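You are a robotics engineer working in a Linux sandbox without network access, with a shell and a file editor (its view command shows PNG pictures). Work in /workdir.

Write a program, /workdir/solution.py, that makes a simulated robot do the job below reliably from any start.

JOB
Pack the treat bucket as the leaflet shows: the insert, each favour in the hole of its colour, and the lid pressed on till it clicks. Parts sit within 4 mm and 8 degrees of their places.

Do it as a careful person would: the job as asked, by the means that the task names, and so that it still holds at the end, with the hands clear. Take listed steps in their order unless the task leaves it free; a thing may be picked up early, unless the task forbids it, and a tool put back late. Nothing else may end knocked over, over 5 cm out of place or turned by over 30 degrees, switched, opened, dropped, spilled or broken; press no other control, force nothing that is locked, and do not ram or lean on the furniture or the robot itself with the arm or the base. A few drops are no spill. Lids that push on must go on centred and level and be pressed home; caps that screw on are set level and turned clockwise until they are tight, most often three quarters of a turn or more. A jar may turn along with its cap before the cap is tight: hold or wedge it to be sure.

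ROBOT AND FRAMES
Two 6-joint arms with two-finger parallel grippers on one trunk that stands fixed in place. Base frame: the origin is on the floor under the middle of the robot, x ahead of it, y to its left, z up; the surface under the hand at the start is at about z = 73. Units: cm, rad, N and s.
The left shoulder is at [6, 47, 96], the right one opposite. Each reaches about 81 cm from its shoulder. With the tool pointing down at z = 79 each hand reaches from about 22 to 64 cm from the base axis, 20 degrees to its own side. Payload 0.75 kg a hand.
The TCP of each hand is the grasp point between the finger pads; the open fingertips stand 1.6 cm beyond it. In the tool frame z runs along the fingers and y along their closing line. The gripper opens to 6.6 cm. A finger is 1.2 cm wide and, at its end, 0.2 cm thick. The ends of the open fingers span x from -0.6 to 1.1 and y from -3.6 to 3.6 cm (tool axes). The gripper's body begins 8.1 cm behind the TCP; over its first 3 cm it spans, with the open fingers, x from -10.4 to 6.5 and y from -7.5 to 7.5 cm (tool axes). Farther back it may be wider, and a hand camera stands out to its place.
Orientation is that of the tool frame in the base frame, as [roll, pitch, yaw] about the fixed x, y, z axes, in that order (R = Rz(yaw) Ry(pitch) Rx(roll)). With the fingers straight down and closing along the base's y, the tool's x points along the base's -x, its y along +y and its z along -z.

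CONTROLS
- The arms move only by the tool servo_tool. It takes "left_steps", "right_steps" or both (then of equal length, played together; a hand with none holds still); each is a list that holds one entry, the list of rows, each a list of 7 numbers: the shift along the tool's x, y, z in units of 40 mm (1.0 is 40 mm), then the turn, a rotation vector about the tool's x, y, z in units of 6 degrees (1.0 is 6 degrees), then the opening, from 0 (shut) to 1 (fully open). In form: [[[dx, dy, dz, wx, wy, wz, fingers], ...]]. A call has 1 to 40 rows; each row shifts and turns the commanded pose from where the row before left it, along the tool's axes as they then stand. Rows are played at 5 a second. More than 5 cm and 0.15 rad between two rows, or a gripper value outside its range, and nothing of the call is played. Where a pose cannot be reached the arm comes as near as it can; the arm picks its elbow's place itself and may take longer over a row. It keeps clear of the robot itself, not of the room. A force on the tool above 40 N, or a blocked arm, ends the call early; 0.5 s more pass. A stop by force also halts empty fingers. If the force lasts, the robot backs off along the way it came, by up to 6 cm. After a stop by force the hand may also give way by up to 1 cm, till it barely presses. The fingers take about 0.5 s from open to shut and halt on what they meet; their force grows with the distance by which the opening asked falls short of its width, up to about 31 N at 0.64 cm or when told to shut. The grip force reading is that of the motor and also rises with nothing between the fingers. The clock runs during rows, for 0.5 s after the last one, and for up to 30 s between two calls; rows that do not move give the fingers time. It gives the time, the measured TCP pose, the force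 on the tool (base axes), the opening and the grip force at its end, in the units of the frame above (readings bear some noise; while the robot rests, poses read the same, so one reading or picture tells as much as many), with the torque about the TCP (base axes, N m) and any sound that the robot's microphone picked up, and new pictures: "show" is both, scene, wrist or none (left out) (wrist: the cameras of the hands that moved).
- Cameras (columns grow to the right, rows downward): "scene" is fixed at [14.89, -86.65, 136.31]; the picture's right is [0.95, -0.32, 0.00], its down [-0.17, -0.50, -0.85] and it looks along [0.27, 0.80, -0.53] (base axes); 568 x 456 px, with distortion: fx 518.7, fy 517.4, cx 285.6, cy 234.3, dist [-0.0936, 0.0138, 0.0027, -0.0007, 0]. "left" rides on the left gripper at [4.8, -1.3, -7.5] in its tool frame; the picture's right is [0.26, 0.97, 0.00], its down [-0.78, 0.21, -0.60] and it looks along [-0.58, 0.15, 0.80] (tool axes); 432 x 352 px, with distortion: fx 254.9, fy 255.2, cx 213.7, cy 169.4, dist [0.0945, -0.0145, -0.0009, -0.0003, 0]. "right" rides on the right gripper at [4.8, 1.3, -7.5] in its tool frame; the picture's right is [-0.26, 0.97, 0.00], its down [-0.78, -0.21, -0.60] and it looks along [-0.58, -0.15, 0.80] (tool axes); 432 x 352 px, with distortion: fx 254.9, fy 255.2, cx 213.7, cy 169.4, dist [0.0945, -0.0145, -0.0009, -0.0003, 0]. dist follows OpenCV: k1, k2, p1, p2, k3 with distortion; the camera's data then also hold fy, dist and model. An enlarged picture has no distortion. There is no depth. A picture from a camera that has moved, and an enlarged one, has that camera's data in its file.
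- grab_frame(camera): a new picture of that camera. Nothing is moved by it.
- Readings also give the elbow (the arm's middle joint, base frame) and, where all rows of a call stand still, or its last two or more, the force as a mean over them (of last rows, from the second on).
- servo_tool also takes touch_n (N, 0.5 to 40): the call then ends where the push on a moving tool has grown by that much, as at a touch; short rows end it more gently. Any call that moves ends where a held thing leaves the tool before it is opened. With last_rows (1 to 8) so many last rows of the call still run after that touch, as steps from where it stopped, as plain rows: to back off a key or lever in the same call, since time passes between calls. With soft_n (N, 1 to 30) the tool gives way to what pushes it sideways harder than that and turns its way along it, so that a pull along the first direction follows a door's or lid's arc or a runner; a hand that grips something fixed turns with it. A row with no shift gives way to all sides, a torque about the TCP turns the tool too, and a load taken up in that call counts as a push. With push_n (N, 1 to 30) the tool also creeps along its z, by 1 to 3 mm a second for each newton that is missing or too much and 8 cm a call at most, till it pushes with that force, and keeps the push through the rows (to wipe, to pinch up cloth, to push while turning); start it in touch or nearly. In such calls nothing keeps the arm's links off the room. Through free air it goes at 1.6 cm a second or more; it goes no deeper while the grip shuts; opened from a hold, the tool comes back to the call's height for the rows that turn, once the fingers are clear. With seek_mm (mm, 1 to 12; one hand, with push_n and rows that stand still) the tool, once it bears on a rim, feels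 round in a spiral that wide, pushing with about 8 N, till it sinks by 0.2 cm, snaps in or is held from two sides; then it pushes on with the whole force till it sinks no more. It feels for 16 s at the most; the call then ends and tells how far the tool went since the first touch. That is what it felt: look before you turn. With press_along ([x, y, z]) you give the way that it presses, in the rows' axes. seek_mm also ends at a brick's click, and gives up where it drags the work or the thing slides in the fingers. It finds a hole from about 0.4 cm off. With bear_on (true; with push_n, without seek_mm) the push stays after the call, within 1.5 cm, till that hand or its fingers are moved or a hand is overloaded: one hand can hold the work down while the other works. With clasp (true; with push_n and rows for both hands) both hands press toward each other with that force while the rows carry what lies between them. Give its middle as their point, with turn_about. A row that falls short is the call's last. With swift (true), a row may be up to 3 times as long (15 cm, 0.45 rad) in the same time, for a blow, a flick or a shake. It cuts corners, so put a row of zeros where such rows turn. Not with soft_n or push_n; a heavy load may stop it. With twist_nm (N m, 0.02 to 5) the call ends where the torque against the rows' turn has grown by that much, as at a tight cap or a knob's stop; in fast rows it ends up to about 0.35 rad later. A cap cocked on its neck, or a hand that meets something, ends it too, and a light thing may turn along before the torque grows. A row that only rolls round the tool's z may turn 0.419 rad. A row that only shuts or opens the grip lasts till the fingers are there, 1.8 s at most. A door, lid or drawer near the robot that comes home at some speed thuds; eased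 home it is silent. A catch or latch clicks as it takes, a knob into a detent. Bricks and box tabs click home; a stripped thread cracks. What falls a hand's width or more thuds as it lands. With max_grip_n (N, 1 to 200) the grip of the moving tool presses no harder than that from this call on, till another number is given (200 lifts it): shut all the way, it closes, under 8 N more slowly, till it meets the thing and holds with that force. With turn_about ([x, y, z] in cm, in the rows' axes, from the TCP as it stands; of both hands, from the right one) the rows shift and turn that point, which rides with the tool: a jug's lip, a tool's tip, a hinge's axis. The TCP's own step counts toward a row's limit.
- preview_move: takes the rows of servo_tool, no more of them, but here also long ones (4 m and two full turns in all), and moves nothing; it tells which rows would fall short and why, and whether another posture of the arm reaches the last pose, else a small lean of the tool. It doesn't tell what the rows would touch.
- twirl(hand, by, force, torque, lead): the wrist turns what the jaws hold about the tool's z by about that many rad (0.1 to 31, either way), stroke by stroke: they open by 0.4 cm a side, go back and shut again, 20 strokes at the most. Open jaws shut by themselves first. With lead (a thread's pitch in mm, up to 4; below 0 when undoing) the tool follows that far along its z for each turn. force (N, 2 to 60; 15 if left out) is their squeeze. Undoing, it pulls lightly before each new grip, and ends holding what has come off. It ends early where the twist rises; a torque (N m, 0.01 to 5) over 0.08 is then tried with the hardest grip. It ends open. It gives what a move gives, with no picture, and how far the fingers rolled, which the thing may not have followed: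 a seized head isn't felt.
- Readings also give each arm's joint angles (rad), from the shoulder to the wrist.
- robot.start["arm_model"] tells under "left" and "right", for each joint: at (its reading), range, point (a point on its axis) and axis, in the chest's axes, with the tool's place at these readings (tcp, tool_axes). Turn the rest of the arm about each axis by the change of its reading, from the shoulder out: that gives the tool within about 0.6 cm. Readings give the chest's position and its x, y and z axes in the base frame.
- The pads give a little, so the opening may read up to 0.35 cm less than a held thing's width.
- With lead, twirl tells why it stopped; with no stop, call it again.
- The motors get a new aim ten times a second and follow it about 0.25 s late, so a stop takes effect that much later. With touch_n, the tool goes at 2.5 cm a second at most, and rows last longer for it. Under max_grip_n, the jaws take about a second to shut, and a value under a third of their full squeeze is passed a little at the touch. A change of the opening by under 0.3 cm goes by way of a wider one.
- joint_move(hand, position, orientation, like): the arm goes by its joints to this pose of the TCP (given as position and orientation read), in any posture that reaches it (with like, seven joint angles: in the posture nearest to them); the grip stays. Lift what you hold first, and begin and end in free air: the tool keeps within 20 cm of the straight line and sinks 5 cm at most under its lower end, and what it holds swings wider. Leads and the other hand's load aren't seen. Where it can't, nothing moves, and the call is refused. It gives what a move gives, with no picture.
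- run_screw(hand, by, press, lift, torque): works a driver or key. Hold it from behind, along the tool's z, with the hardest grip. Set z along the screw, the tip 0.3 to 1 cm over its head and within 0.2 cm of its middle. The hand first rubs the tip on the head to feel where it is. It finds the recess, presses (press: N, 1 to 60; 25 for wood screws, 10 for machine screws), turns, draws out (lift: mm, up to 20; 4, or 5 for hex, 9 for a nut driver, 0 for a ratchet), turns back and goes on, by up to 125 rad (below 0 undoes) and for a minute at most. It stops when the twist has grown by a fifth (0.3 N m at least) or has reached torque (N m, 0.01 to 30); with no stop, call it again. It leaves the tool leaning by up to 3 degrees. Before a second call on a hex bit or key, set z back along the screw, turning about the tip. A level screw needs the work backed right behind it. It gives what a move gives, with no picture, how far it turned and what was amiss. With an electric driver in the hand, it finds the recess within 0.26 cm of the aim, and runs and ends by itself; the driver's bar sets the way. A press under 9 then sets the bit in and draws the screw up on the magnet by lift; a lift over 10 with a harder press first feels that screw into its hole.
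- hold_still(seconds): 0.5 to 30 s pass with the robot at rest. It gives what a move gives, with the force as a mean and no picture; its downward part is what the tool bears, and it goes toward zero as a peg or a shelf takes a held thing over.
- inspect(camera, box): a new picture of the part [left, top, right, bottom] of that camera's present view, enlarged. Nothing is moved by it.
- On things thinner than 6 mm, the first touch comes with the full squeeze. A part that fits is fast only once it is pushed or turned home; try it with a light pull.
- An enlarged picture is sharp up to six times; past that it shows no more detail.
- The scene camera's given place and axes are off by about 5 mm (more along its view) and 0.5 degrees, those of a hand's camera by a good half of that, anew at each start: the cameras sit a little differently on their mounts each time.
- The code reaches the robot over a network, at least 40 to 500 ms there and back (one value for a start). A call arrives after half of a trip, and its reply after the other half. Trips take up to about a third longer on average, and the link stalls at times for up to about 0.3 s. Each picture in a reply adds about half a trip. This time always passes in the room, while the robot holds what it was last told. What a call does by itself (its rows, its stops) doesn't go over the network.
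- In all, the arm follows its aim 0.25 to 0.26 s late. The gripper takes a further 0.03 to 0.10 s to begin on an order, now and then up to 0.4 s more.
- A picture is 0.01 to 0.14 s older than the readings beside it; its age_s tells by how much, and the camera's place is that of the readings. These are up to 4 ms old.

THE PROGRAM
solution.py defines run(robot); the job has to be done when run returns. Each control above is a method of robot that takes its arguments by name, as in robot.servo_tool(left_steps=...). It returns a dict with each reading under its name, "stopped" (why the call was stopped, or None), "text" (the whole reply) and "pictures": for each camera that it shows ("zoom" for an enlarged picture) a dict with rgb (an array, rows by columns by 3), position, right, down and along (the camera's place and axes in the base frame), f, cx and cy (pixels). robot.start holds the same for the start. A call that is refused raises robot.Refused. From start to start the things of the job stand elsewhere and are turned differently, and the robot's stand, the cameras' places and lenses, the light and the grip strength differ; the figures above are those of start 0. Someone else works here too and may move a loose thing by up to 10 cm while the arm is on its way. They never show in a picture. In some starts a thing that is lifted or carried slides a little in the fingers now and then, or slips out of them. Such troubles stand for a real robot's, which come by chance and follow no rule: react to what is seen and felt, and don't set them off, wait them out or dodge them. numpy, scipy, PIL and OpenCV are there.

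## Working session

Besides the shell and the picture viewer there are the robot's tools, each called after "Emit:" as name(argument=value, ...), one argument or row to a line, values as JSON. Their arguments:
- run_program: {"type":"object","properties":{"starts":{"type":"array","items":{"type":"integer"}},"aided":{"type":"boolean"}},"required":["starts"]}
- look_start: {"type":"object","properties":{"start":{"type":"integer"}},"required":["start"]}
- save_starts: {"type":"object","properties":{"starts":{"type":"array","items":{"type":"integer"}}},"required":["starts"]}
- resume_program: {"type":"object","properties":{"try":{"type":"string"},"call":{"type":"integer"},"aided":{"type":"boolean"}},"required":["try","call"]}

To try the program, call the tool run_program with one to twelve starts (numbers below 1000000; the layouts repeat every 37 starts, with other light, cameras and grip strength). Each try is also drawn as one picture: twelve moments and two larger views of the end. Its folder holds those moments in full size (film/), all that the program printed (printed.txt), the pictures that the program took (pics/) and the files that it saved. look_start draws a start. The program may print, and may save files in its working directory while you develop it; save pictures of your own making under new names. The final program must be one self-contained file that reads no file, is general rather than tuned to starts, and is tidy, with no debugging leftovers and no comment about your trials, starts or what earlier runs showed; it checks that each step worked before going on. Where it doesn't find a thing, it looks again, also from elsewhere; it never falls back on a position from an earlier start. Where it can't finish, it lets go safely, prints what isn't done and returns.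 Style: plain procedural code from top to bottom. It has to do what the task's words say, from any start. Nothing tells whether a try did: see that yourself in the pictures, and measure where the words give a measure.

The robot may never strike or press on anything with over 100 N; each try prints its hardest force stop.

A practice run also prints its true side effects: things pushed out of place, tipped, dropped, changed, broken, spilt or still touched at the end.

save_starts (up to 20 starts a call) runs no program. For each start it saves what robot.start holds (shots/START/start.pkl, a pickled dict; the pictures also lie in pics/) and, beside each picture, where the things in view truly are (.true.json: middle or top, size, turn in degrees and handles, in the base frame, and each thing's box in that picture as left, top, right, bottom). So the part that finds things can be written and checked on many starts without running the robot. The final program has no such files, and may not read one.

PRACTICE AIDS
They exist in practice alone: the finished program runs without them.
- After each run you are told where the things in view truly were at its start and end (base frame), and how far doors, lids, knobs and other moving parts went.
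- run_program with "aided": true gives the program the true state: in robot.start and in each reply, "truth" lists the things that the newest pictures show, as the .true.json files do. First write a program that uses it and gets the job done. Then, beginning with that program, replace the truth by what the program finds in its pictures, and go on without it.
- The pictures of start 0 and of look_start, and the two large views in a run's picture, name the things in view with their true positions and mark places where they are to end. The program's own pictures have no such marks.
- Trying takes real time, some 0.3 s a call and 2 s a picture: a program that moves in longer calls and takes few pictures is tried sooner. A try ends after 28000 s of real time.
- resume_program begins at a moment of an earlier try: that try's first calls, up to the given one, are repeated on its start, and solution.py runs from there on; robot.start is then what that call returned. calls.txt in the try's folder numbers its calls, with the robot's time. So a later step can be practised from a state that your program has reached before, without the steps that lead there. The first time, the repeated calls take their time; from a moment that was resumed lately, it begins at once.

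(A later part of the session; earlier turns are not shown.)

```bash
cd /workdir && ls -la . src dev runs && cat build.sh && cat src/10_model.py src/20_motion.py
```

```text
.:
total 88
drwxr-xr-x 10 agent agent  4096 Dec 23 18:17 .
drwxr-xr-x 22 root  root   4096 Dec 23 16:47 ..
drwxr-xr-x  2 agent agent  4096 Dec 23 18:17 __pycache__
-rwxr-xr-x  1 agent agent   131 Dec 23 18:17 build.sh
drwxr-xr-x  2 agent agent  4096 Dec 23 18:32 dev
drwxr-xr-x  2 agent agent  4096 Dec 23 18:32 out
drwxr-xr-x  2 agent agent  4096 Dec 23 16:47 pics
drwxr-xr-x 20 agent agent  4096 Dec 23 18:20 runs
drwxr-xr-x 39 agent agent  4096 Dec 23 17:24 shots
-rw-r--r--  1 agent agent 43679 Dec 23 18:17 solution.py
drwxr-xr-x  2 agent agent  4096 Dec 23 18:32 src
drwxr-xr-x  3 agent agent  4096 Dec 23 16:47 start0

dev:
total 132
drwxr-xr-x  2 agent agent 4096 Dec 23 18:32 .
drwxr-xr-x 10 agent agent 4096 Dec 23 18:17 ..
-rw-r--r--  1 agent agent 3016 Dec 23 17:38 base0.py
-rw-r--r--  1 agent agent  944 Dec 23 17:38 err1.py
-rw-r--r--  1 agent agent 2495 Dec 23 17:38 err2.py
-rw-r--r--  1 agent agent 1304 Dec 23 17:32 exp1.py
-rw-r--r--  1 agent agent 3659 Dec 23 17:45 exp2.py
-rw-r--r--  1 agent agent 1312 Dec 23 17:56 exp3.py
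-rw-r--r--  1 agent agent  620 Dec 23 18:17 exp4.py
-rw-r--r--  1 agent agent 1447 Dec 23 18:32 fake.py
-rw-r--r--  1 agent agent 5067 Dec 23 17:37 fit1.py
-rw-r--r--  1 agent agent 2630 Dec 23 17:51 grip.py
-rw-r--r--  1 agent agent 1465 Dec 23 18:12 lib.py
-rw-r--r--  1 agent agent 1772 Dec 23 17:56 logwrap.py
-rw-r--r--  1 agent agent  768 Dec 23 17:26 mont.py
-rw-r--r--  1 agent agent  723 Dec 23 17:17 ov.py
-rw-r--r--  1 agent agent  632 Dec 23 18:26 recal.py
-rw-r--r--  1 agent agent 1318 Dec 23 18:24 rl.py
-rw-r--r--  1 agent agent  937 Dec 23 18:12 t1.py
-rw-r--r--  1 agent agent  813 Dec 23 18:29 t10.py
-rw-r--r--  1 agent agent 1253 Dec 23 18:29 t11.py
-rw-r--r--  1 agent agent 1717 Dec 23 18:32 t12.py
-rw-r--r--  1 agent agent  219 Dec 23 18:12 t2.py
-rw-r--r--  1 agent agent 2507 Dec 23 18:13 t3.py
-rw-r--r--  1 agent agent  346 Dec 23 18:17 t4.py
-rw-r--r--  1 agent agent  400 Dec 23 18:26 t5.py
-rw-r--r--  1 agent agent 2107 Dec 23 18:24 t6.py
-rw-r--r--  1 agent agent 1985 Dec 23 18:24 t7.py
-rw-r--r--  1 agent agent  436 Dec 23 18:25 t8.py
-rw-r--r--  1 agent agent 2196 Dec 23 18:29 t9.py
-rw-r--r--  1 agent agent  930 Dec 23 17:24 tab.py
-rw-r--r--  1 agent agent 1571 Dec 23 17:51 unwrap.py

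runs:
total 80
drwxr-xr-x 20 agent agent 4096 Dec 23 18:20 .
drwxr-xr-x 10 agent agent 4096 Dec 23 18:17 ..
drwxr-xr-x  3 agent agent 4096 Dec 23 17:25 003_start11
drwxr-xr-x  4 agent agent 4096 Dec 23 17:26 004_start11
drwxr-xr-x  4 agent agent 4096 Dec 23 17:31 005_start11
drwxr-xr-x  4 agent agent 4096 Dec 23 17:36 006_start42
drwxr-xr-x  4 agent agent 4096 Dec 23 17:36 006_start5
drwxr-xr-x  4 agent agent 4096 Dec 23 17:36 006_start9
drwxr-xr-x  4 agent agent 4096 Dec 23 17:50 007_start11
drwxr-xr-x  4 agent agent 4096 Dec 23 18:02 008_start5
drwxr-xr-x  4 agent agent 4096 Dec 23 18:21 009_start14
drwxr-xr-x  4 agent agent 4096 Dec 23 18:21 009_start17
drwxr-xr-x  4 agent agent 4096 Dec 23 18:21 009_start2
drwxr-xr-x  4 agent agent 4096 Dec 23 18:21 009_start21
drwxr-xr-x  4 agent agent 4096 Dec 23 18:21 009_start27
drwxr-xr-x  4 agent agent 4096 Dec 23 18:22 009_start28
drwxr-xr-x  4 agent agent 4096 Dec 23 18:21 009_start31
drwxr-xr-x  4 agent agent 4096 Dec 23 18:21 009_start36
drwxr-xr-x  4 agent agent 4096 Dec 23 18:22 009_start6
drwxr-xr-x  4 agent agent 4096 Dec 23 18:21 009_start8

src:
total 68
drwxr-xr-x  2 agent agent  4096 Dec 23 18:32 .
drwxr-xr-x 10 agent agent  4096 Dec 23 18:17 ..
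-rw-r--r--  1 agent agent  7433 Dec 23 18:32 10_model.py
-rw-r--r--  1 agent agent  6590 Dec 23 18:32 20_motion.py
-rw-r--r--  1 agent agent 11085 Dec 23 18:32 30_vision.py
-rw-r--r--  1 agent agent  9036 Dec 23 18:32 35_find.py
-rw-r--r--  1 agent agent  9381 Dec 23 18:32 40_plan.py
-rw-r--r--  1 agent agent  7570 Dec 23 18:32 45_choose.py
#!/bin/bash
cd /workdir && cat src/*.py "$@" dev/logwrap.py > solution.py && python -m py_compile solution.py && wc -l solution.py
"""Pack the treat bucket: the insert, the five favours, then the lid.

Both arms first calibrate their joints and cameras on the insert. Things are found in the hand cameras' pictures by
colour and measured by fitting their edges. A thing that no single hand can take to its place is set down in between.
Poses are 4 x 4 matrices in the base frame, in cm. A thing's origin is the middle of its foot, with z up its length.
"""
import itertools

import cv2
import numpy as np
from scipy.optimize import least_squares
from scipy.spatial.transform import Rotation

# The arms.
HANDS = ("left", "right")
SIDE = {"left": -1.0, "right": 1.0}
UPPER_ARM, FOREARM, WRIST_TO_TCP, ELBOW_OFFSET = 30.594, 30.0, 20.0, 0.1974
FULL_OPENING = 6.6
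# Sections of a finger: z, then its range in x, then its range in y beyond half the opening.
FINGER = np.array([[1.6, -0.3, 0.9, 0.0, 0.2], [0.0, -0.8, 1.3, 0.1, 1.0], [-2.0, -1.7, 1.7, 0.3, 2.0],
                   [-4.5, -2.6, 2.8, 0.45, 2.65], [-7.2, -2.0, 2.0, 0.7, 2.7]])

# Balls (x, y, z, radius) that cover the gripper's body: rail, camera, side mount and wrist.
BODY = np.array([[x, y, -8.6, 1.6] for x in (-1.3, 1.3) for y in np.linspace(-6.3, 6.3, 7)]
                + [[5.1, -1.3, -7.9, 1.4], [5.1, 1.3, -7.9, 1.4], [4.0, 0, -10.5, 2.2], [-9.2, 0, -11.2, 3.3],
                   [-5.5, 0, -11.2, 3.0], [-1.3, 0, -11, 3.6], [0, 0, -15, 3.8], [0, 0, -19, 3.8], [0, 0, -23, 3.8]])

# The kit. Favours are in the leaflet's order; holes are counted anticlockwise round the insert.
FAVOURS = {
    "crayon box": dict(size=(1.65, 3.55, 10.4), round=False, colour="blue", hole=0),
    "sweet tube": dict(size=(2.9, 2.9, 10.8), round=True, colour="yellow", hole=4),
    "bubble tube": dict(size=(2.2, 2.2, 11.4), round=True, colour="purple", hole=3),
    "glow stick": dict(size=(1.6, 1.6, 11.8), round=True, colour="green", hole=2),
    "jelly bean box": dict(size=(2.15, 2.15, 10.8), round=False, colour="red", hole=1),
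}
HOLE_CIRCLE, RING_WIDTH, DISC_HEIGHT = 4.61, 0.55, 5.45
RIM_RADIUS, RIM_HEIGHT, FLOOR_RADIUS = 8.7, 14.4, 6.9
# The upright parts of each thing, as (size, round). The last one is the part to grip.
PARTS = {name: [(favour["size"], favour["round"])] for name, favour in FAVOURS.items()}
PARTS.update(insert=[((14.8, 14.8, DISC_HEIGHT), True), ((2.2, 2.2, 12.0), True)],
             lid=[((18.2, 18.2, 0.9), True), ((2.05, 2.05, 3.7), True)],
             bucket=[((2 * RIM_RADIUS, 2 * RIM_RADIUS, RIM_HEIGHT), True)],
             holder=[((7.0, 28.7, 1.2), False)])
BOARD_Z, BOARD_SIZE, LEAFLET_SIZE = 73.9, (58.0, 86.0, 0.9), (19.3, 42.0, 26.5)
BOARD_FROM_HOLDER, LEAFLET_FROM_HOLDER, LEAFLET_LEAN = (-2.5, -27.1), (15.9, -27.1), 0.42
# Hue, its tolerance, and the least saturation.
COLOURS = dict(blue=(219, 18, 0.42), red=(3, 10, 0.5), green=(108, 28, 0.3), purple=(276, 28, 0.28),
               yellow=(48, 10, 0.4), orange=(16, 11, 0.45), wood=(29, 8, 0.4), mat=(208, 35, 0.07))
DISC_COLOUR = np.array([0.238, 0.21, 0.212])
INSERT_FLOOR, BUCKET_FLOOR, LID_OVERLAP = 0.2, 0.2, 0.7

ARM = {}    # per hand: calibration, command and latest readings
POSE = {}   # per thing: where it was last seen or put
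WORK = {}   # the robot, the sightings of the insert, and what is packed


# ---------------------------------------------------------------- geometry

def turn(axis, angle):
    """Rotation about "x", "y" or "z"; an array of angles gives an array of poses."""
    angle = np.asarray(angle, float)
    i, j = {"x": (1, 2), "y": (2, 0), "z": (0, 1)}[axis]
    T = np.tile(np.eye(4), angle.shape + (1, 1))
    T[..., i, i] = T[..., j, j] = np.cos(angle)
    T[..., j, i] = np.sin(angle)
    T[..., i, j] = -np.sin(angle)
    return T


def shift(x=0.0, y=0.0, z=0.0):
    place = np.stack(np.broadcast_arrays(x, y, z), -1)
    T = np.tile(np.eye(4), place.shape[:-1] + (1, 1))
    T[..., :3, 3] = place
    return T


def frame(rotation, place):
    T = np.eye(4)
    T[:3, :3], T[:3, 3] = rotation, place
    return T


def nudge(step):
    """The pose made of a shift and a rotation vector."""
    return frame(Rotation.from_rotvec(step[3:]).as_matrix(), step[:3])


def steps_of(T):
    """The inverse of nudge."""
    return np.concatenate([T[..., :3, 3], Rotation.from_matrix(T[..., :3, :3]).as_rotvec()], -1)


def inv(T):
    return np.linalg.inv(T)


def carry(T, points):
    return points @ np.swapaxes(T[..., :3, :3], -1, -2) + T[..., None, :3, 3]


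def yaw_of(T):
    return np.arctan2(T[..., 1, 0], T[..., 0, 0])


def angle_between(a, b):
    return np.arccos(np.clip(np.sum(a * b, -1), -1, 1))


def circle(radius, z=0.0, n=48):
    a = np.arange(n) * 2 * np.pi / n
    return np.c_[radius * np.cos(a), radius * np.sin(a), np.full(n, z)]


def rectangle(a, b, z=0.0):
    return np.array([[a, -b, z], [a, b, z], [-a, b, z], [-a, -b, z]])


def mesh(*axes):
    return [grid.ravel() for grid in np.meshgrid(*axes, indexing="ij")]


def ramp(value, zero, one):
    return np.clip((value - zero) / (one - zero), 0, 1)


def chain(hand, q):
    """The tool's pose in the shoulder's frame for the six joint angles."""
    s, q = SIDE[hand], np.moveaxis(q, -1, 0)
    return (turn("z", s * q[0]) @ turn("y", q[1] + ELBOW_OFFSET) @ shift(z=UPPER_ARM) @ turn("y", q[2] - ELBOW_OFFSET)
            @ shift(z=FOREARM) @ turn("z", s * q[3]) @ turn("y", q[4]) @ turn("z", s * q[5]) @ shift(z=WRIST_TO_TCP))


def unchain(hand, T):
    """The inverse of chain, with the elbow up and the forearm rolled by less than a quarter turn."""
    s, wrist = SIDE[hand], T[..., :3, 3] - WRIST_TO_TCP * T[..., :3, 2]
    d = np.minimum(np.linalg.norm(wrist, axis=-1), UPPER_ARM + FOREARM - 1e-3)
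    swing = np.arctan2(wrist[..., 1], wrist[..., 0])
    slope = np.arctan2(np.hypot(wrist[..., 0], wrist[..., 1]), wrist[..., 2])
    upper = slope - np.arccos(np.clip((UPPER_ARM ** 2 + d * d - FOREARM ** 2) / (2 * UPPER_ARM * d), -1, 1))
    lower = slope + np.arccos(np.clip((FOREARM ** 2 + d * d - UPPER_ARM ** 2) / (2 * FOREARM * d), -1, 1))
    W = turn("y", -lower) @ turn("z", -swing) @ T
    bend = np.where(W[..., 0, 2] < 0, -1.0, 1.0)
    return np.stack([s * swing, upper - ELBOW_OFFSET, lower - upper + ELBOW_OFFSET,
                     s * np.arctan2(bend * W[..., 1, 2], bend * W[..., 0, 2]), bend * np.arccos(np.clip(W[..., 2, 2], -1, 1)),
                     s * np.arctan2(bend * W[..., 2, 1], -bend * W[..., 2, 0])], -1)


def forward(hand, q):
    return ARM[hand]["base"] @ chain(hand, q)


def inverse(hand, T):
    return unchain(hand, inv(ARM[hand]["base"]) @ T)


def stretch(hand, T):
    """How far the wrist is from the shoulder."""
    return np.linalg.norm(T[..., :3, 3] - WRIST_TO_TCP * T[..., :3, 2] - ARM[hand]["base"][:3, 3], axis=-1)


def ease(hand, T):
    """How comfortably the arm holds a pose: about the cm to spare, below zero where it cannot."""
    q, d = inverse(hand, T), stretch(hand, T)
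    return np.min([UPPER_ARM + FOREARM - 0.7 - d, d - 19, 10 * (1.15 - q[..., 1]), 10 * (1.25 - abs(q[..., 3])),
                   15 * (abs(q[..., 4]) - 0.2), 15 * (1.9 - abs(q[..., 4] - 0.18)), 20 * (2.95 - abs(q[..., 5]))], 0)


def pointing(yaw, lean=0.0):
    """The tool pointing down, leant outward along yaw, with its camera on the inner side."""
    return turn("z", yaw) @ turn("y", np.pi - np.asarray(lean))


def bearing(hand, place):
    return np.arctan2(place[1] - ARM[hand]["shoulder"][1], place[0] - ARM[hand]["shoulder"][0])


# ---------------------------------------------------------------- moving

def read_pose(reply, hand):
    """The tool's pose as read, in the shoulder's frame."""
    return frame(Rotation.from_euler("xyz", reply[hand + "_orientation"]).as_matrix(),
                 reply[hand + "_position"] - ARM[hand]["shoulder"])


def camera_pose(picture, hand):
    axes = np.stack([picture["right"], picture["down"], picture["along"]], 1)
    return frame(Rotation.from_matrix(axes).as_matrix(), picture["position"] - ARM[hand]["shoulder"])


def note(reply):
    for hand in HANDS:
        ARM[hand].update(q=unchain(hand, read_pose(reply, hand)), width=reply[hand + "_grip_width"])
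    return reply


def set_up(robot):
    start = robot.start
    POSE.clear()
    WORK.update(robot=robot, sightings=[], stays=[], packed=[], dice=np.random.default_rng(0))
    for hand in HANDS:
        shoulder = np.add(start["arm_model"][hand]["point"][1], np.round(start["chest position"], 1))
        ARM[hand] = dict(shoulder=shoulder, base=shift(*shoulder), errors=np.zeros(18), balance=np.ones(3),
                         lens=start["pictures"][hand], opening=FULL_OPENING, holds=None, grasp=None, adrift=True,
                         lag={1: np.array([3, 0, 2, 3, 3, 3]) / 1000, -1: np.array([-3, -24, -12, -3, -5, -3]) / 1000})
        pose = read_pose(start, hand)
        ARM[hand].update(command=pose, mount=inv(pose) @ camera_pose(start["pictures"][hand], hand))
    note(start)


def take_over(hand):
    """Command the pose that is read, so that the rows after it start from a known pose."""
    arm = ARM[hand]
    pose = chain(hand, arm["q"] + (arm["lag"][1] + arm["lag"][-1]) / 2)
    note(WORK["robot"].joint_move(hand=hand, position=(pose[:3, 3] + arm["shoulder"]).tolist(),
                                  orientation=Rotation.from_matrix(pose[:3, :3]).as_euler("xyz").tolist(),
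                                  like=np.insert(arm["q"], 2, 0).tolist()))
    arm.update(command=pose, adrift=False)


def joints(hand):
    return ARM[hand]["q"] + ARM[hand]["errors"][:6]


def tool(hand):
    """Where the tool truly is: the readings with the calibration applied."""
    return forward(hand, joints(hand))


def play(hand, poses, openings=None, **options):
    """Send the commanded pose through these poses, one row each. Tells why it was stopped, or None."""
    arm, rows = ARM[hand], []
    for i, pose in enumerate(poses):
        if openings is not None:
            arm["opening"] = openings[i]
        parts = steps_of(inv(arm["command"]) @ pose)
        n = int(max(np.linalg.norm(parts[:3]) / 4.8, np.linalg.norm(parts[3:]) / 0.145)) + 1
        for k in range(n, 0, -1):
            step = steps_of(inv(arm["command"]) @ pose) / k
            rows.append([*(step[:3] / 4).tolist(), *(np.degrees(step[3:]) / 6).tolist(),
                         float(np.clip(arm["opening"] / FULL_OPENING, 0, 1))])
            arm["command"] = arm["command"] @ nudge(step)
    for i in range(0, len(rows), 40):
        reply = note(WORK["robot"].servo_tool(**{hand + "_steps": [rows[i:i + 40]]}, **options))
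        WORK["reply"] = reply
        if reply["stopped"]:
            arm.update(command=read_pose(reply, hand), adrift=True)
            return reply["stopped"]
    return None


def follow(hand, path, **options):
    """Go through true joint angles. Friction makes each joint lag in the way it moves, so the command leads by that.
    Tells why it was stopped, or None, and the way that each joint went last."""
    arm = ARM[hand]
    lead = unchain(hand, arm["command"]) - arm["q"]
    last, way, commands = joints(hand), np.zeros(6), []
    for q in path:
        moves = abs(q - last) > 0.002
        way = np.where(moves, np.sign(q - last), way)
        last = np.where(moves | (way * (q - last) > 0), q, last)
        lead = np.where(way > 0, arm["lag"][1], np.where(way < 0, arm["lag"][-1], lead))
        commands.append(last - arm["errors"][:6] + lead)
    return play(hand, list(chain(hand, np.array(commands))), **options), way


def learn_lag(hand, way):
    arm = ARM[hand]
    lag = unchain(hand, arm["command"]) - arm["q"]
    for sign, known in arm["lag"].items():
        known += (way == sign) * np.clip(0.6 * (lag - known), -0.008, 0.008)


def glide(hand, goal, step=1.0, free=True, **options):
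    """Move the tool in a straight line, by step cm a row. Tells whether it went all the way."""
    start = tool(hand)
    parts = steps_of(inv(start) @ goal)
    n = int(max(np.linalg.norm(parts[:3]) / step, np.linalg.norm(parts[3:]) / 0.05)) + 1
    stopped, way = follow(hand, inverse(hand, np.array([start @ nudge(parts * k / n) for k in range(1, n + 1)])), **options)
    if free and not stopped:
        learn_lag(hand, way)
    return not stopped


def inch(hand, change, rows=1, **options):
    """Turn the joints by a little. One that turns back first takes up most of its play. Tells whether that ran."""
    arm = ARM[hand]
    lead = unchain(hand, arm["command"]) - arm["q"]
    middle, half = (arm["lag"][1] + arm["lag"][-1]) / 2, (arm["lag"][1] - arm["lag"][-1]) / 2
    way = np.sign(change) * (abs(change) > 0.0004)
    lead = np.where(way * (lead - middle) < 0.5 * half * abs(way), middle + 0.5 * half * way, lead)
    path = arm["q"] + lead + np.outer(np.arange(1, rows + 1) / rows, change * abs(way))
    return not play(hand, list(chain(hand, path)), **options)


def settle(hand, goal, tolerance=0.12):
    """Bring the lowest point of the tool or its load to where the goal pose has it."""
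    tip = lowest_point(hand)[None]
    for _ in range(5):
        if np.linalg.norm(carry(goal, tip) - carry(tool(hand), tip)) < tolerance:
            break
        if not inch(hand, inverse(hand, goal) - joints(hand)):
            return False
    return np.linalg.norm(carry(goal, tip) - carry(tool(hand), tip)) < 0.45


def lowest_point(hand):
    """The fingertips or the foot of what they hold, in the tool frame."""
    return ARM[hand]["grasp"][:3, 3] if ARM[hand]["holds"] else np.array([0, 0, FINGER[0, 0]])


def set_opening(hand, opening, step=7.0):
    """Open or shut the fingers by step cm a row, the tool standing still."""
    arm = ARM[hand]
    n = int(abs(opening - arm["width"]) / step) + 1
    return not play(hand, [arm["command"]] * n, np.linspace(arm["width"], opening, n + 1)[1:])


def finger_corners(opening):
    """The corners of both fingers in the tool frame."""
    return np.array([[[x, side * (opening / 2 + y), z] for z, *span in FINGER for x in span[:2] for y in span[2:]]
                     for side in (1, -1)])
```

```bash
cd /workdir && cat src/30_vision.py src/35_find.py
```

```text
# ---------------------------------------------------------------- pictures

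def section(size, is_round, grow=0.0):
    """The outline of a part seen along its length, anticlockwise."""
    a, b = size[0] / 2 + grow, size[1] / 2 + grow
    if is_round:
        return circle(a, n=36 if a < 5 else 120)
    corners = rectangle(a, b)
    return np.linspace(corners, np.roll(corners, -1, 0), 6, endpoint=False, axis=1).reshape(-1, 3)


def hole_of(name):
    """A favour's hole in the insert's frame."""
    return turn("z", FAVOURS[name]["hole"] * 2 * np.pi / 5) @ shift(HOLE_CIRCLE, 0, DISC_HEIGHT)


def skin(name):
    """Points all over the sides of a thing."""
    return np.vstack([section(size, is_round)[::3] + [0, 0, z] for size, is_round in PARTS[name]
                      for z in np.linspace(0, size[2], int(size[2] / 1.8) + 2)])


def lens_pose(hand, q, errors):
    """A camera's pose for joint readings and errors of the joints, the camera's mount and the arm's base."""
    return (shift(*ARM[hand]["shoulder"]) @ nudge(errors[12:]) @ chain(hand, q + errors[:6])
            @ ARM[hand]["mount"] @ nudge(errors[6:12]))


def eye(shot):
    """Where the camera truly was for a picture."""
    return lens_pose(shot["hand"], shot["q"], ARM[shot["hand"]]["errors"])


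def pixels(lens, points):
    """Where points given in a camera's frame fall in its picture."""
    return points[..., :2] / np.maximum(points[..., 2:], 0.1) * lens["f"] + [lens["cx"], lens["cy"]]


def look(hand, points=None):
    """Take a picture with a hand's camera, enlarged on these points if any are given."""
    arm = ARM[hand]
    full = np.array(arm["lens"]["rgb"].shape[1::-1])
    low, high = np.zeros(2), full
    if points is not None:
        spots = np.clip(pixels(arm["lens"], carry(inv(lens_pose(hand, arm["q"], arm["errors"])), points)), 0, full)
        half = np.clip(np.max((spots.max(0) - spots.min(0) + 24) / full), 0.2, 1) * full / 2
        middle = np.clip((spots.max(0) + spots.min(0)) / 2, half, full - half)
        low, high = middle - half, middle + half
    picture = WORK["robot"].inspect(camera=hand, box=[int(v) for v in (*low, *high)])["pictures"]["zoom"]
    arm["q"] = unchain(hand, camera_pose(picture, hand) @ inv(arm["mount"]))
    held = {arm["holds"]: tool(hand) @ arm["grasp"]} if arm["holds"] else {}
    return dict(hand=hand, q=arm["q"], width=arm["width"], held=held, maps={},
                **{key: picture[key] for key in ("rgb", "f", "cx", "cy")})


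def layer(shot, kind):
    """A map of a picture: its "rgb", where it is "open" to view, or how well it shows a colour."""
    maps, balance = shot["maps"], ARM[shot["hand"]]["balance"]
    if kind in maps:
        return maps[kind]
    if kind == "rgb":
        made = cv2.GaussianBlur(shot["rgb"].astype(np.float32), (0, 0), 0.7) * np.float32(balance / 255)
    elif kind == "hsv":
        made = cv2.split(cv2.cvtColor(layer(shot, "rgb"), cv2.COLOR_RGB2HSV))
    elif kind == "open":
        made = np.ones(shot["rgb"].shape[:2], np.float32)
        to_camera = inv(ARM[shot["hand"]]["mount"] @ nudge(ARM[shot["hand"]]["errors"][6:12]))
        for finger in finger_corners(shot["width"]):
            cv2.fillConvexPoly(made, cv2.convexHull(pixels(shot, carry(to_camera, finger)).astype(np.int32)), 0)
    elif kind == "white":
        _, saturation, value = layer(shot, "hsv")
        made = ramp(saturation, 0.38, 0.26) * ramp(value, 0.3, 0.42) * (1 - layer(shot, "mat"))
    else:
        hue, saturation, value = layer(shot, "hsv")
        middle, width, least = COLOURS[kind]
        made = (ramp(abs((hue - middle + 180) % 360 - 180), 1.3 * width, 0.9 * width)
                * ramp(saturation, 0.7 * least, least) * ramp(value, 0.05, 0.1))
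    maps[kind] = made
    return made


def sample(shot, kind, spots):
    """A map's values at pixels; zero outside the picture."""
    image = layer(shot, kind)
    flat = np.resize(spots.astype(np.float32), (spots.size // 2048 + 1, 1024, 2))
    values = cv2.remap(image, flat, None, cv2.INTER_LINEAR).reshape(-1, *image.shape[2:])
    return values[:spots.size // 2].reshape(spots.shape[:-1] + image.shape[2:])


# ---------------------------------------------------------------- measuring by edges

def sides_of(polygon):
    """The middle, the direction and the outward normal of each side."""
    along = np.roll(polygon, -1, 0) - polygon
    way = along / np.linalg.norm(along, axis=1, keepdims=True)
    return polygon + along / 2, way, np.cross(way, [0, 0, 1])


def prism_edges(size, is_round, viewpoint, bottom=0.0, stripes=()):
    """The silhouette of an upright part, and the borders of its white stripes."""
    up, rounding = np.array([0.0, 0.0, 1.0]), 0.05 if is_round else 0.0
    polygon = section(size, is_round)
    middles, way, out = sides_of(polygon)
    sight = viewpoint - middles
    facing = np.sum(sight * out, 1) / np.linalg.norm(sight[:, :2], axis=1)
    edges = []
    for z, sign in ((bottom, -1), (size[2], 1)):
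        rim = (facing > 0) != (sign * (viewpoint[2] - z) > 0)
        edges.append(((middles + z * up - rounding * (out + sign * up))[rim], way[rim], out[rim] + sign * up))
    heights = np.arange(bottom + 0.4, size[2] - (1.6 if is_round and stripes else 0.2), 0.4)[:, None] * up
    for i in np.flatnonzero((facing > 0) != np.roll(facing > 0, 1)):
        edges.append((polygon[i] + heights, up + 0 * heights, out[i] + out[i - 1] + 0 * heights))
    front = (facing > 0.3) & (abs(out[:, 1]) * size[1] < 1.1 * size[0])     # narrow faces are plain
    for low, high in stripes:
        edges += [(middles[front] + z * up, way[front], sign * up + 0 * way[front]) for z, sign in ((low, 1), (high, -1))]
    return [np.vstack(column) for column in zip(*edges)]


def outline(name, viewpoint):
    """A thing's edges in its own frame: lists of the colour inside, points, directions and outward directions."""
    if name == "insert":
        return [(favour["colour"], *sides_of(carry(hole_of(other), section(*PARTS[other][0], RING_WIDTH))))
                for other, favour in FAVOURS.items()]
    if name == "bucket":
        return [("white", *sides_of(circle(RIM_RADIUS, RIM_HEIGHT - 0.15, 120)))]
    if name == "lid":
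        ring, knob = PARTS["lid"]
        middles, way, out = sides_of(circle(ring[0][0] / 2 - 0.65, ring[0][2], 60))
        return [("orange", *prism_edges(*ring, viewpoint)), ("orange", middles, way, -out),
                ("green", *prism_edges(*knob, viewpoint, bottom=ring[0][2]))]
    size, is_round = PARTS[name][0]
    if name == "holder":
        return [("wood", *prism_edges(size, is_round, viewpoint))]
    label = (0.4, size[2] - 1.6) if is_round else (0.0, size[2])
    stripes = np.interp([[0.099, 0.144], [0.877, 0.902]], [0, 1], label).tolist()
    return [(FAVOURS[name]["colour"], *prism_edges(size, is_round, viewpoint, stripes=stripes))]


def unhidden(name, points, viewpoint, things):
    """Which of these points on a thing the other things leave in sight."""
    ways = viewpoint - points
    ways /= np.linalg.norm(ways, axis=1, keepdims=True)
    rays = points[:, None] + np.arange(0.3, 15, 0.6)[:, None] * ways[:, None]
    gaps = [gap_to_thing(rays, other, pose, slice(other == name, None)) for other, pose in things.items()
            if other != "lid" and (other != name or name == "insert")]
    return np.min([np.ones(rays.shape[:2]), *gaps], (0, 2)) > 0


def edge_planes(name, shot, camera, pose, reach):
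    """Look for a thing's edges within reach cm. Gives, per edge point in view, the point, the plane through the
    camera in which the picture has it, and whether it was found there."""
    to_camera, columns = inv(camera) @ pose, []
    for colour, points, way, out in outline(name, inv(to_camera)[:3, 3]):
        rays = carry(to_camera, points)
        normals = np.cross(rays, way @ to_camera[:3, :3].T)
        normals *= np.sign(np.sum(normals * (out @ to_camera[:3, :3].T), 1, keepdims=True))
        across = normals[:, :2] / np.maximum(np.linalg.norm(normals[:, :2], axis=1, keepdims=True), 1e-9)
        spots = pixels(shot, rays)
        shown = sample(shot, "open", spots[:, None] + [[-4], [4]] * across[:, None]).min(1) > 0.9
        shown[shown] = unhidden(name, carry(pose, points[shown]), camera[:3, 3], {**POSE, **shot["held"], name: pose})
        if not shown.any():
            continue
        points, across, spots = points[shown], across[shown], spots[shown]
        span = int(np.clip(reach * shot["f"] / np.median(rays[shown, 2]), 2, 60))
        offsets = np.arange(-span - 3, span + 4)
        line = spots[:, None] + offsets[:, None] * across[:, None]
        rgb, inside = np.sqrt(sample(shot, "rgb", line)), sample(shot, colour, line)
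        steps = np.linalg.norm(rgb[:, 2:] - rgb[:, :-2], axis=2)
        peaks = (steps[:, 2:-2] >= steps[:, 1:-3]) & (steps[:, 2:-2] > steps[:, 3:-1])
        merit = peaks * np.minimum(steps[:, 2:-2], 0.15) * np.maximum(inside[:, :-6], inside[:, 1:-5]) * (1 - 0.7 * inside[:, 6:])
        k, i = np.argmax(merit * (1 - 0.5 * abs(offsets[3:-3]) / span), 1), np.arange(len(points))
        a, b, c = steps[i, k + 1], steps[i, k + 2], steps[i, k + 3]
        edge = spots + (offsets[k + 3] + np.clip(0.5 * (a - c) / np.minimum(a - 2 * b + c, -1e-6), -1, 1))[:, None] * across
        planes = np.c_[across, -np.sum(across * (edge - [shot["cx"], shot["cy"]]), 1) / shot["f"]]
        planes = (planes / np.linalg.norm(planes, axis=1, keepdims=True)) @ camera[:3, :3].T
        columns.append((points, np.c_[planes, -planes @ camera[:3, 3]], merit[i, k] > 0.015))
    return [np.concatenate(column) for column in zip(*columns)] or [np.zeros((0, 3)), np.zeros((0, 4)), np.zeros(0, bool)]


def fit(name, shots, guess, spread, reach=0.8):
    """Refine a pose on the edges in some pictures. spread tells how far each of its six steps may be off the guess.
    Gives the pose, the share of the edges in view that bear it out, and the uncertainty of the six steps."""
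    pose, cameras, prior = guess, [eye(shot) for shot in shots], np.diag(1 / np.square(spread))
    coarse = max(np.linalg.norm(guess[:3, 3] - camera[:3, 3]) / shot["f"] for camera, shot in zip(cameras, shots))
    for within in np.maximum(reach * np.array([1, 0.8, 0.6, 0.4, 0.25, 0.15]), max(0.15, 2 * coarse)):
        points, planes, found = [np.concatenate(column) for column in zip(
            *[edge_planes(name, shot, camera, pose, within) for camera, shot in zip(cameras, shots)])]
        for _ in range(5):
            miss = np.sum(planes[:, :3] * carry(pose, points), 1) + planes[:, 3]
            normals = planes[:, :3] @ pose[:3, :3]
            slopes = np.c_[normals, np.cross(points, normals)]
            weighted = slopes.T * found / (1 + (miss / (within / 4)) ** 2) ** 2 / (within / 4) ** 2
            doubt = np.linalg.inv(weighted @ slopes + prior)
            pose = pose @ nudge(-doubt @ (weighted @ miss + prior @ steps_of(inv(guess) @ pose)))
    support = np.sum(found & (abs(miss) < max(0.06, coarse))) / max(len(found), 40)
    return pose, support, np.sqrt(np.diag(doubt))


# ---------------------------------------------------------------- finding things

def probes(name):
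    """Where a thing shows which colour (weight above zero) or does not: lists of colour, weight and points."""
    if name == "insert":
        return [(favour["colour"], 0.2, carry(hole_of(other), section(*PARTS[other][0], RING_WIDTH / 2)[::3]))
                for other, favour in FAVOURS.items()]
    if name == "bucket":
        return [("white", 1, circle(RIM_RADIUS - 0.6, RIM_HEIGHT, 24)), ("white", -0.9, circle(RIM_RADIUS + 0.8, RIM_HEIGHT, 24)),
                ("orange", 0.6, circle(RIM_RADIUS - 0.7, RIM_HEIGHT - 4, 12))]
    size, is_round = PARTS[name][0]
    if name == "lid":
        return [("orange", 0.7, circle(size[0] / 2 - 0.3, size[2], 24)), ("orange", -0.7, circle(size[0] / 2 - 2, size[2], 12)),
                ("mat", 0.15, circle(size[0] / 2 + 2, 0, 12)), ("green", 0.15, circle(0.3, 2.5, 3))]
    if name == "holder":
        return [("wood", 1, section(size, False, -0.7) + [0, 0, size[2]]), ("wood", -1, section(size, False, 1.2))]
    colour, radius = FAVOURS[name]["colour"], size[0] / 2
    core = np.vstack([circle(0.5 * radius, z, 3) for z in np.linspace(0.6, size[2] - 0.3, 8)])
    around = np.vstack([circle(size[1] / 2 + 1.5, z, 6) for z in np.linspace(-1, size[2] + 1, 4)])
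    return [(colour, 1.3, core), (colour, -0.8, around)]


def likeness(shots, pattern, places, turned):
    """How well the pictures show a pattern of probes, turned one way, at each of these places."""
    total = np.zeros(len(places))
    for colour, weight, points in pattern:
        points, shown, hits = places[:, None] + carry(turned, points), 0, 0
        for shot in shots:
            spots = pixels(shot, carry(inv(eye(shot)), points))
            in_view = sample(shot, "open", spots)
            shown, hits = shown + in_view.mean(1), hits + (in_view * sample(shot, colour, spots)).mean(1)
        total += weight * hits / np.maximum(shown, 0.8)
    return total


def search(name, shots, places, turns):
    """The likeliest poses among all these places and turns, as (likeness, pose)."""
    pattern, found = probes(name), []
    first = [(pattern[0][0], 1, pattern[0][2][::7])]
    for turned in turns:
        kept = places[np.argsort(-likeness(shots, first, places, turned))[:1200]]
        scores = likeness(shots, pattern, kept, turned)
        found += [(scores[i], shift(*kept[i]) @ turned) for i in np.argsort(-scores)[:150]]
    return found


def ring_pairs(shot):
    """Poses of the insert that put two of its rings on two patches of their colours, as (likeness, pose)."""
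    camera, patches, found = eye(shot), [], []
    drop = BOARD_Z + DISC_HEIGHT - camera[2, 3]
    for name, favour in FAVOURS.items():
        mask = (layer(shot, favour["colour"]) > 0.4).astype(np.uint8)
        for x, y, w, h, area in cv2.connectedComponentsWithStats(mask)[2][1:]:
            ray = camera[:3, :3] @ [(x + w / 2 - shot["cx"]) / shot["f"], (y + h / 2 - shot["cy"]) / shot["f"], 1]
            if area > 15 and 1.5 < max(w, h) / shot["f"] * drop / ray[2] < 7:
                patches.append((complex(*hole_of(name)[:2, 3]), complex(*ray[:2]) * drop / ray[2]))
    for (a, p), (b, q) in itertools.combinations(patches, 2):
        if a != b and 0.78 < abs((q - p) / (b - a)) < 1.25:
            scale, yaw = abs((q - p) / (b - a)), np.angle((q - p) / (b - a))
            middle = p / scale - a * np.exp(1j * yaw)
            place = camera[:3, 3] + [middle.real, middle.imag, drop / scale - DISC_HEIGHT]
            found.append((likeness([shot], probes("insert"), place[None], turn("z", yaw))[0], shift(*place) @ turn("z", yaw)))
    return found


def stands(pose):
    return pose[2, 2] > 0.97


def leeway(name, pose, slack=1.5):
    """How far a thing at rest may be from a guess of its pose: by slack sideways, but little in height and tilt."""
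    upward = abs(pose[2, :3]) > 0.7
    spread = np.r_[np.where(upward, 0.25 if stands(pose) else 0.6, slack), np.where(upward, 0.3, 0.015 if stands(pose) else 0.06)]
    return spread * [1, 1, 1, 1, 1, 0.01 if PARTS[name][0][1] and name != "insert" else 1]


def variants(name, pose):
    """The turns and flips of a thing that look much alike from afar."""
    size, is_round = PARTS[name][0]
    if name not in FAVOURS or (is_round and stands(pose)):
        return [pose]
    if stands(pose):
        return list(pose @ turn("z", np.arange(6) * np.pi / (12 if size[0] == size[1] else 6)))
    ends = [pose, pose @ shift(z=size[2]) @ turn("x", np.pi)]
    return ends + [end @ turn("z", np.pi / 2) for end in ends if size[0] != size[1]]


def best_fit(name, shots, guesses, spread=None):
    """Fit the likeliest distinct guesses. Gives the pose with the most support, and that support."""
    tried, results = [], [(None, 0.0)]
    for score, pose in sorted(guesses, key=lambda guess: -guess[0]):
        ends = carry(pose, np.array([[0, 0, 0], [3, 0, 10]]))
        if score < 0.25 or len(tried) == 4 or max(support for _, support in results) > 0.8:
            break
        if all(np.abs(ends - other).max() > 1.2 for other in tried):
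            tried.append(ends)
            results += [fit(name, shots, guess, leeway(name, guess) if spread is None else spread, 1.0)[:2]
                        for guess in variants(name, pose)]
    return max(results, key=lambda result: result[1])


def locate(name, shots, near=None):
    """Search pictures for a thing, standing or else lying, anywhere or near a place. Gives its pose or None."""
    x, y = mesh(np.arange(14, 76, 0.6), np.arange(-64, 60, 0.6))
    places, (size, _) = np.c_[x, y, np.full(len(x), BOARD_Z)], PARTS[name][0]
    if near is not None:
        places = places[np.linalg.norm(places[:, :2] - near[:2], axis=1) < 22]
    if name == "insert":
        pose, support = best_fit(name, shots, sum(map(ring_pairs, shots), []), [1.5, 1.5, 3, 0.1, 0.1, 0.2])
    elif name == "holder":
        pose, support = best_fit(name, shots, search(name, shots, places[::2], turn("z", np.arange(-0.48, 0.5, 0.06))))
    else:
        pose, support = best_fit(name, shots, search(name, shots, places, [np.eye(4)]))
    if name in FAVOURS and support < 0.7:
        lying = turn("z", np.arange(16) * np.pi / 16) @ turn("y", np.pi / 2) @ shift(z=-size[2] / 2)
        other = best_fit(name, shots, search(name, shots, places + [0, 0, size[0] / 2 - 0.4], lying))
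        pose, support = max((pose, support), other, key=lambda result: result[1])
    dbg('locate', name, None if pose is None else pose[:3, 3], None if pose is None else pose[:3, 2], float(support))
    return pose if support > 0.4 else None


# ---------------------------------------------------------------- calibrating

def add_sighting(shot, pose, doubt):
    """Note where a camera has the insert. Sightings of one stay share the insert's place."""
    WORK["sightings"].append((shot["hand"], shot["q"], inv(eye(shot)) @ pose, len(WORK["stays"]) - 1,
                              np.hypot(doubt, [0.02, 0.02, 0.03, 0.001, 0.001, 0.001])))


def balance_colours(shot, pose):
    """Set a camera's white balance by the insert's dark disc."""
    spots = pixels(shot, carry(inv(eye(shot)) @ pose, circle(7.0, DISC_HEIGHT)))
    gains = DISC_COLOUR / np.median(sample(shot, "rgb", spots)[sample(shot, "open", spots) > 0.9], 0)
    ARM[shot["hand"]]["balance"] *= (gains / gains.mean()) ** 0.5


def calibrate():
    """Fit both arms' errors and the insert's places to the sightings. A stay is the insert's x, y, height over the
    board and yaw, and how well that height is known."""
    hands, angles, seen, stays, doubts = (np.array(column) for column in zip(*WORK["sightings"]))
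    usual = np.tile([0.01, 0.005, 0.007, 0.04, 0.04, 0.04, 0.2, 0.2, 0.35, 0.004, 0.004, 0.004,
                     0.6, 0.6, 0.6, 0.005, 0.005, 0.005], 2)

    def residuals(x):
        places, cameras = x[36:].reshape(-1, 4), np.zeros_like(seen)
        for hand, errors in zip(HANDS, x[:36].reshape(2, 18)):
            cameras[hands == hand] = lens_pose(hand, angles[hands == hand], errors)
        inserts = shift(places[:, 0], places[:, 1], BOARD_Z + places[:, 2]) @ turn("z", places[:, 3])
        misfits = steps_of(inv(inserts[stays]) @ cameras @ seen) / doubts
        return np.r_[np.ravel(misfits / (1 + np.mean(misfits ** 2, 1, keepdims=True) / 9) ** 0.25), x[:36] / usual,
                     places[:, 2] / [stay[4] for stay in WORK["stays"]]]

    x = np.r_[ARM["left"]["errors"], ARM["right"]["errors"], np.ravel([stay[:4] for stay in WORK["stays"]])]
    x = least_squares(residuals, x, x_scale="jac", max_nfev=20).x
    for hand, errors in zip(HANDS, x[:36].reshape(2, 18)):
        ARM[hand].update(errors=errors, base=shift(*ARM[hand]["shoulder"]) @ nudge(errors[12:]))
    for stay, place in zip(WORK["stays"], x[36:].reshape(-1, 4)):
        stay[:4] = place
    POSE["insert"] = shift(x[-4], x[-3], BOARD_Z + x[-2]) @ turn("z", x[-1])
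    return np.sqrt(np.mean(residuals(x)[:6 * len(seen)].reshape(-1, 6) ** 2, 1))
```

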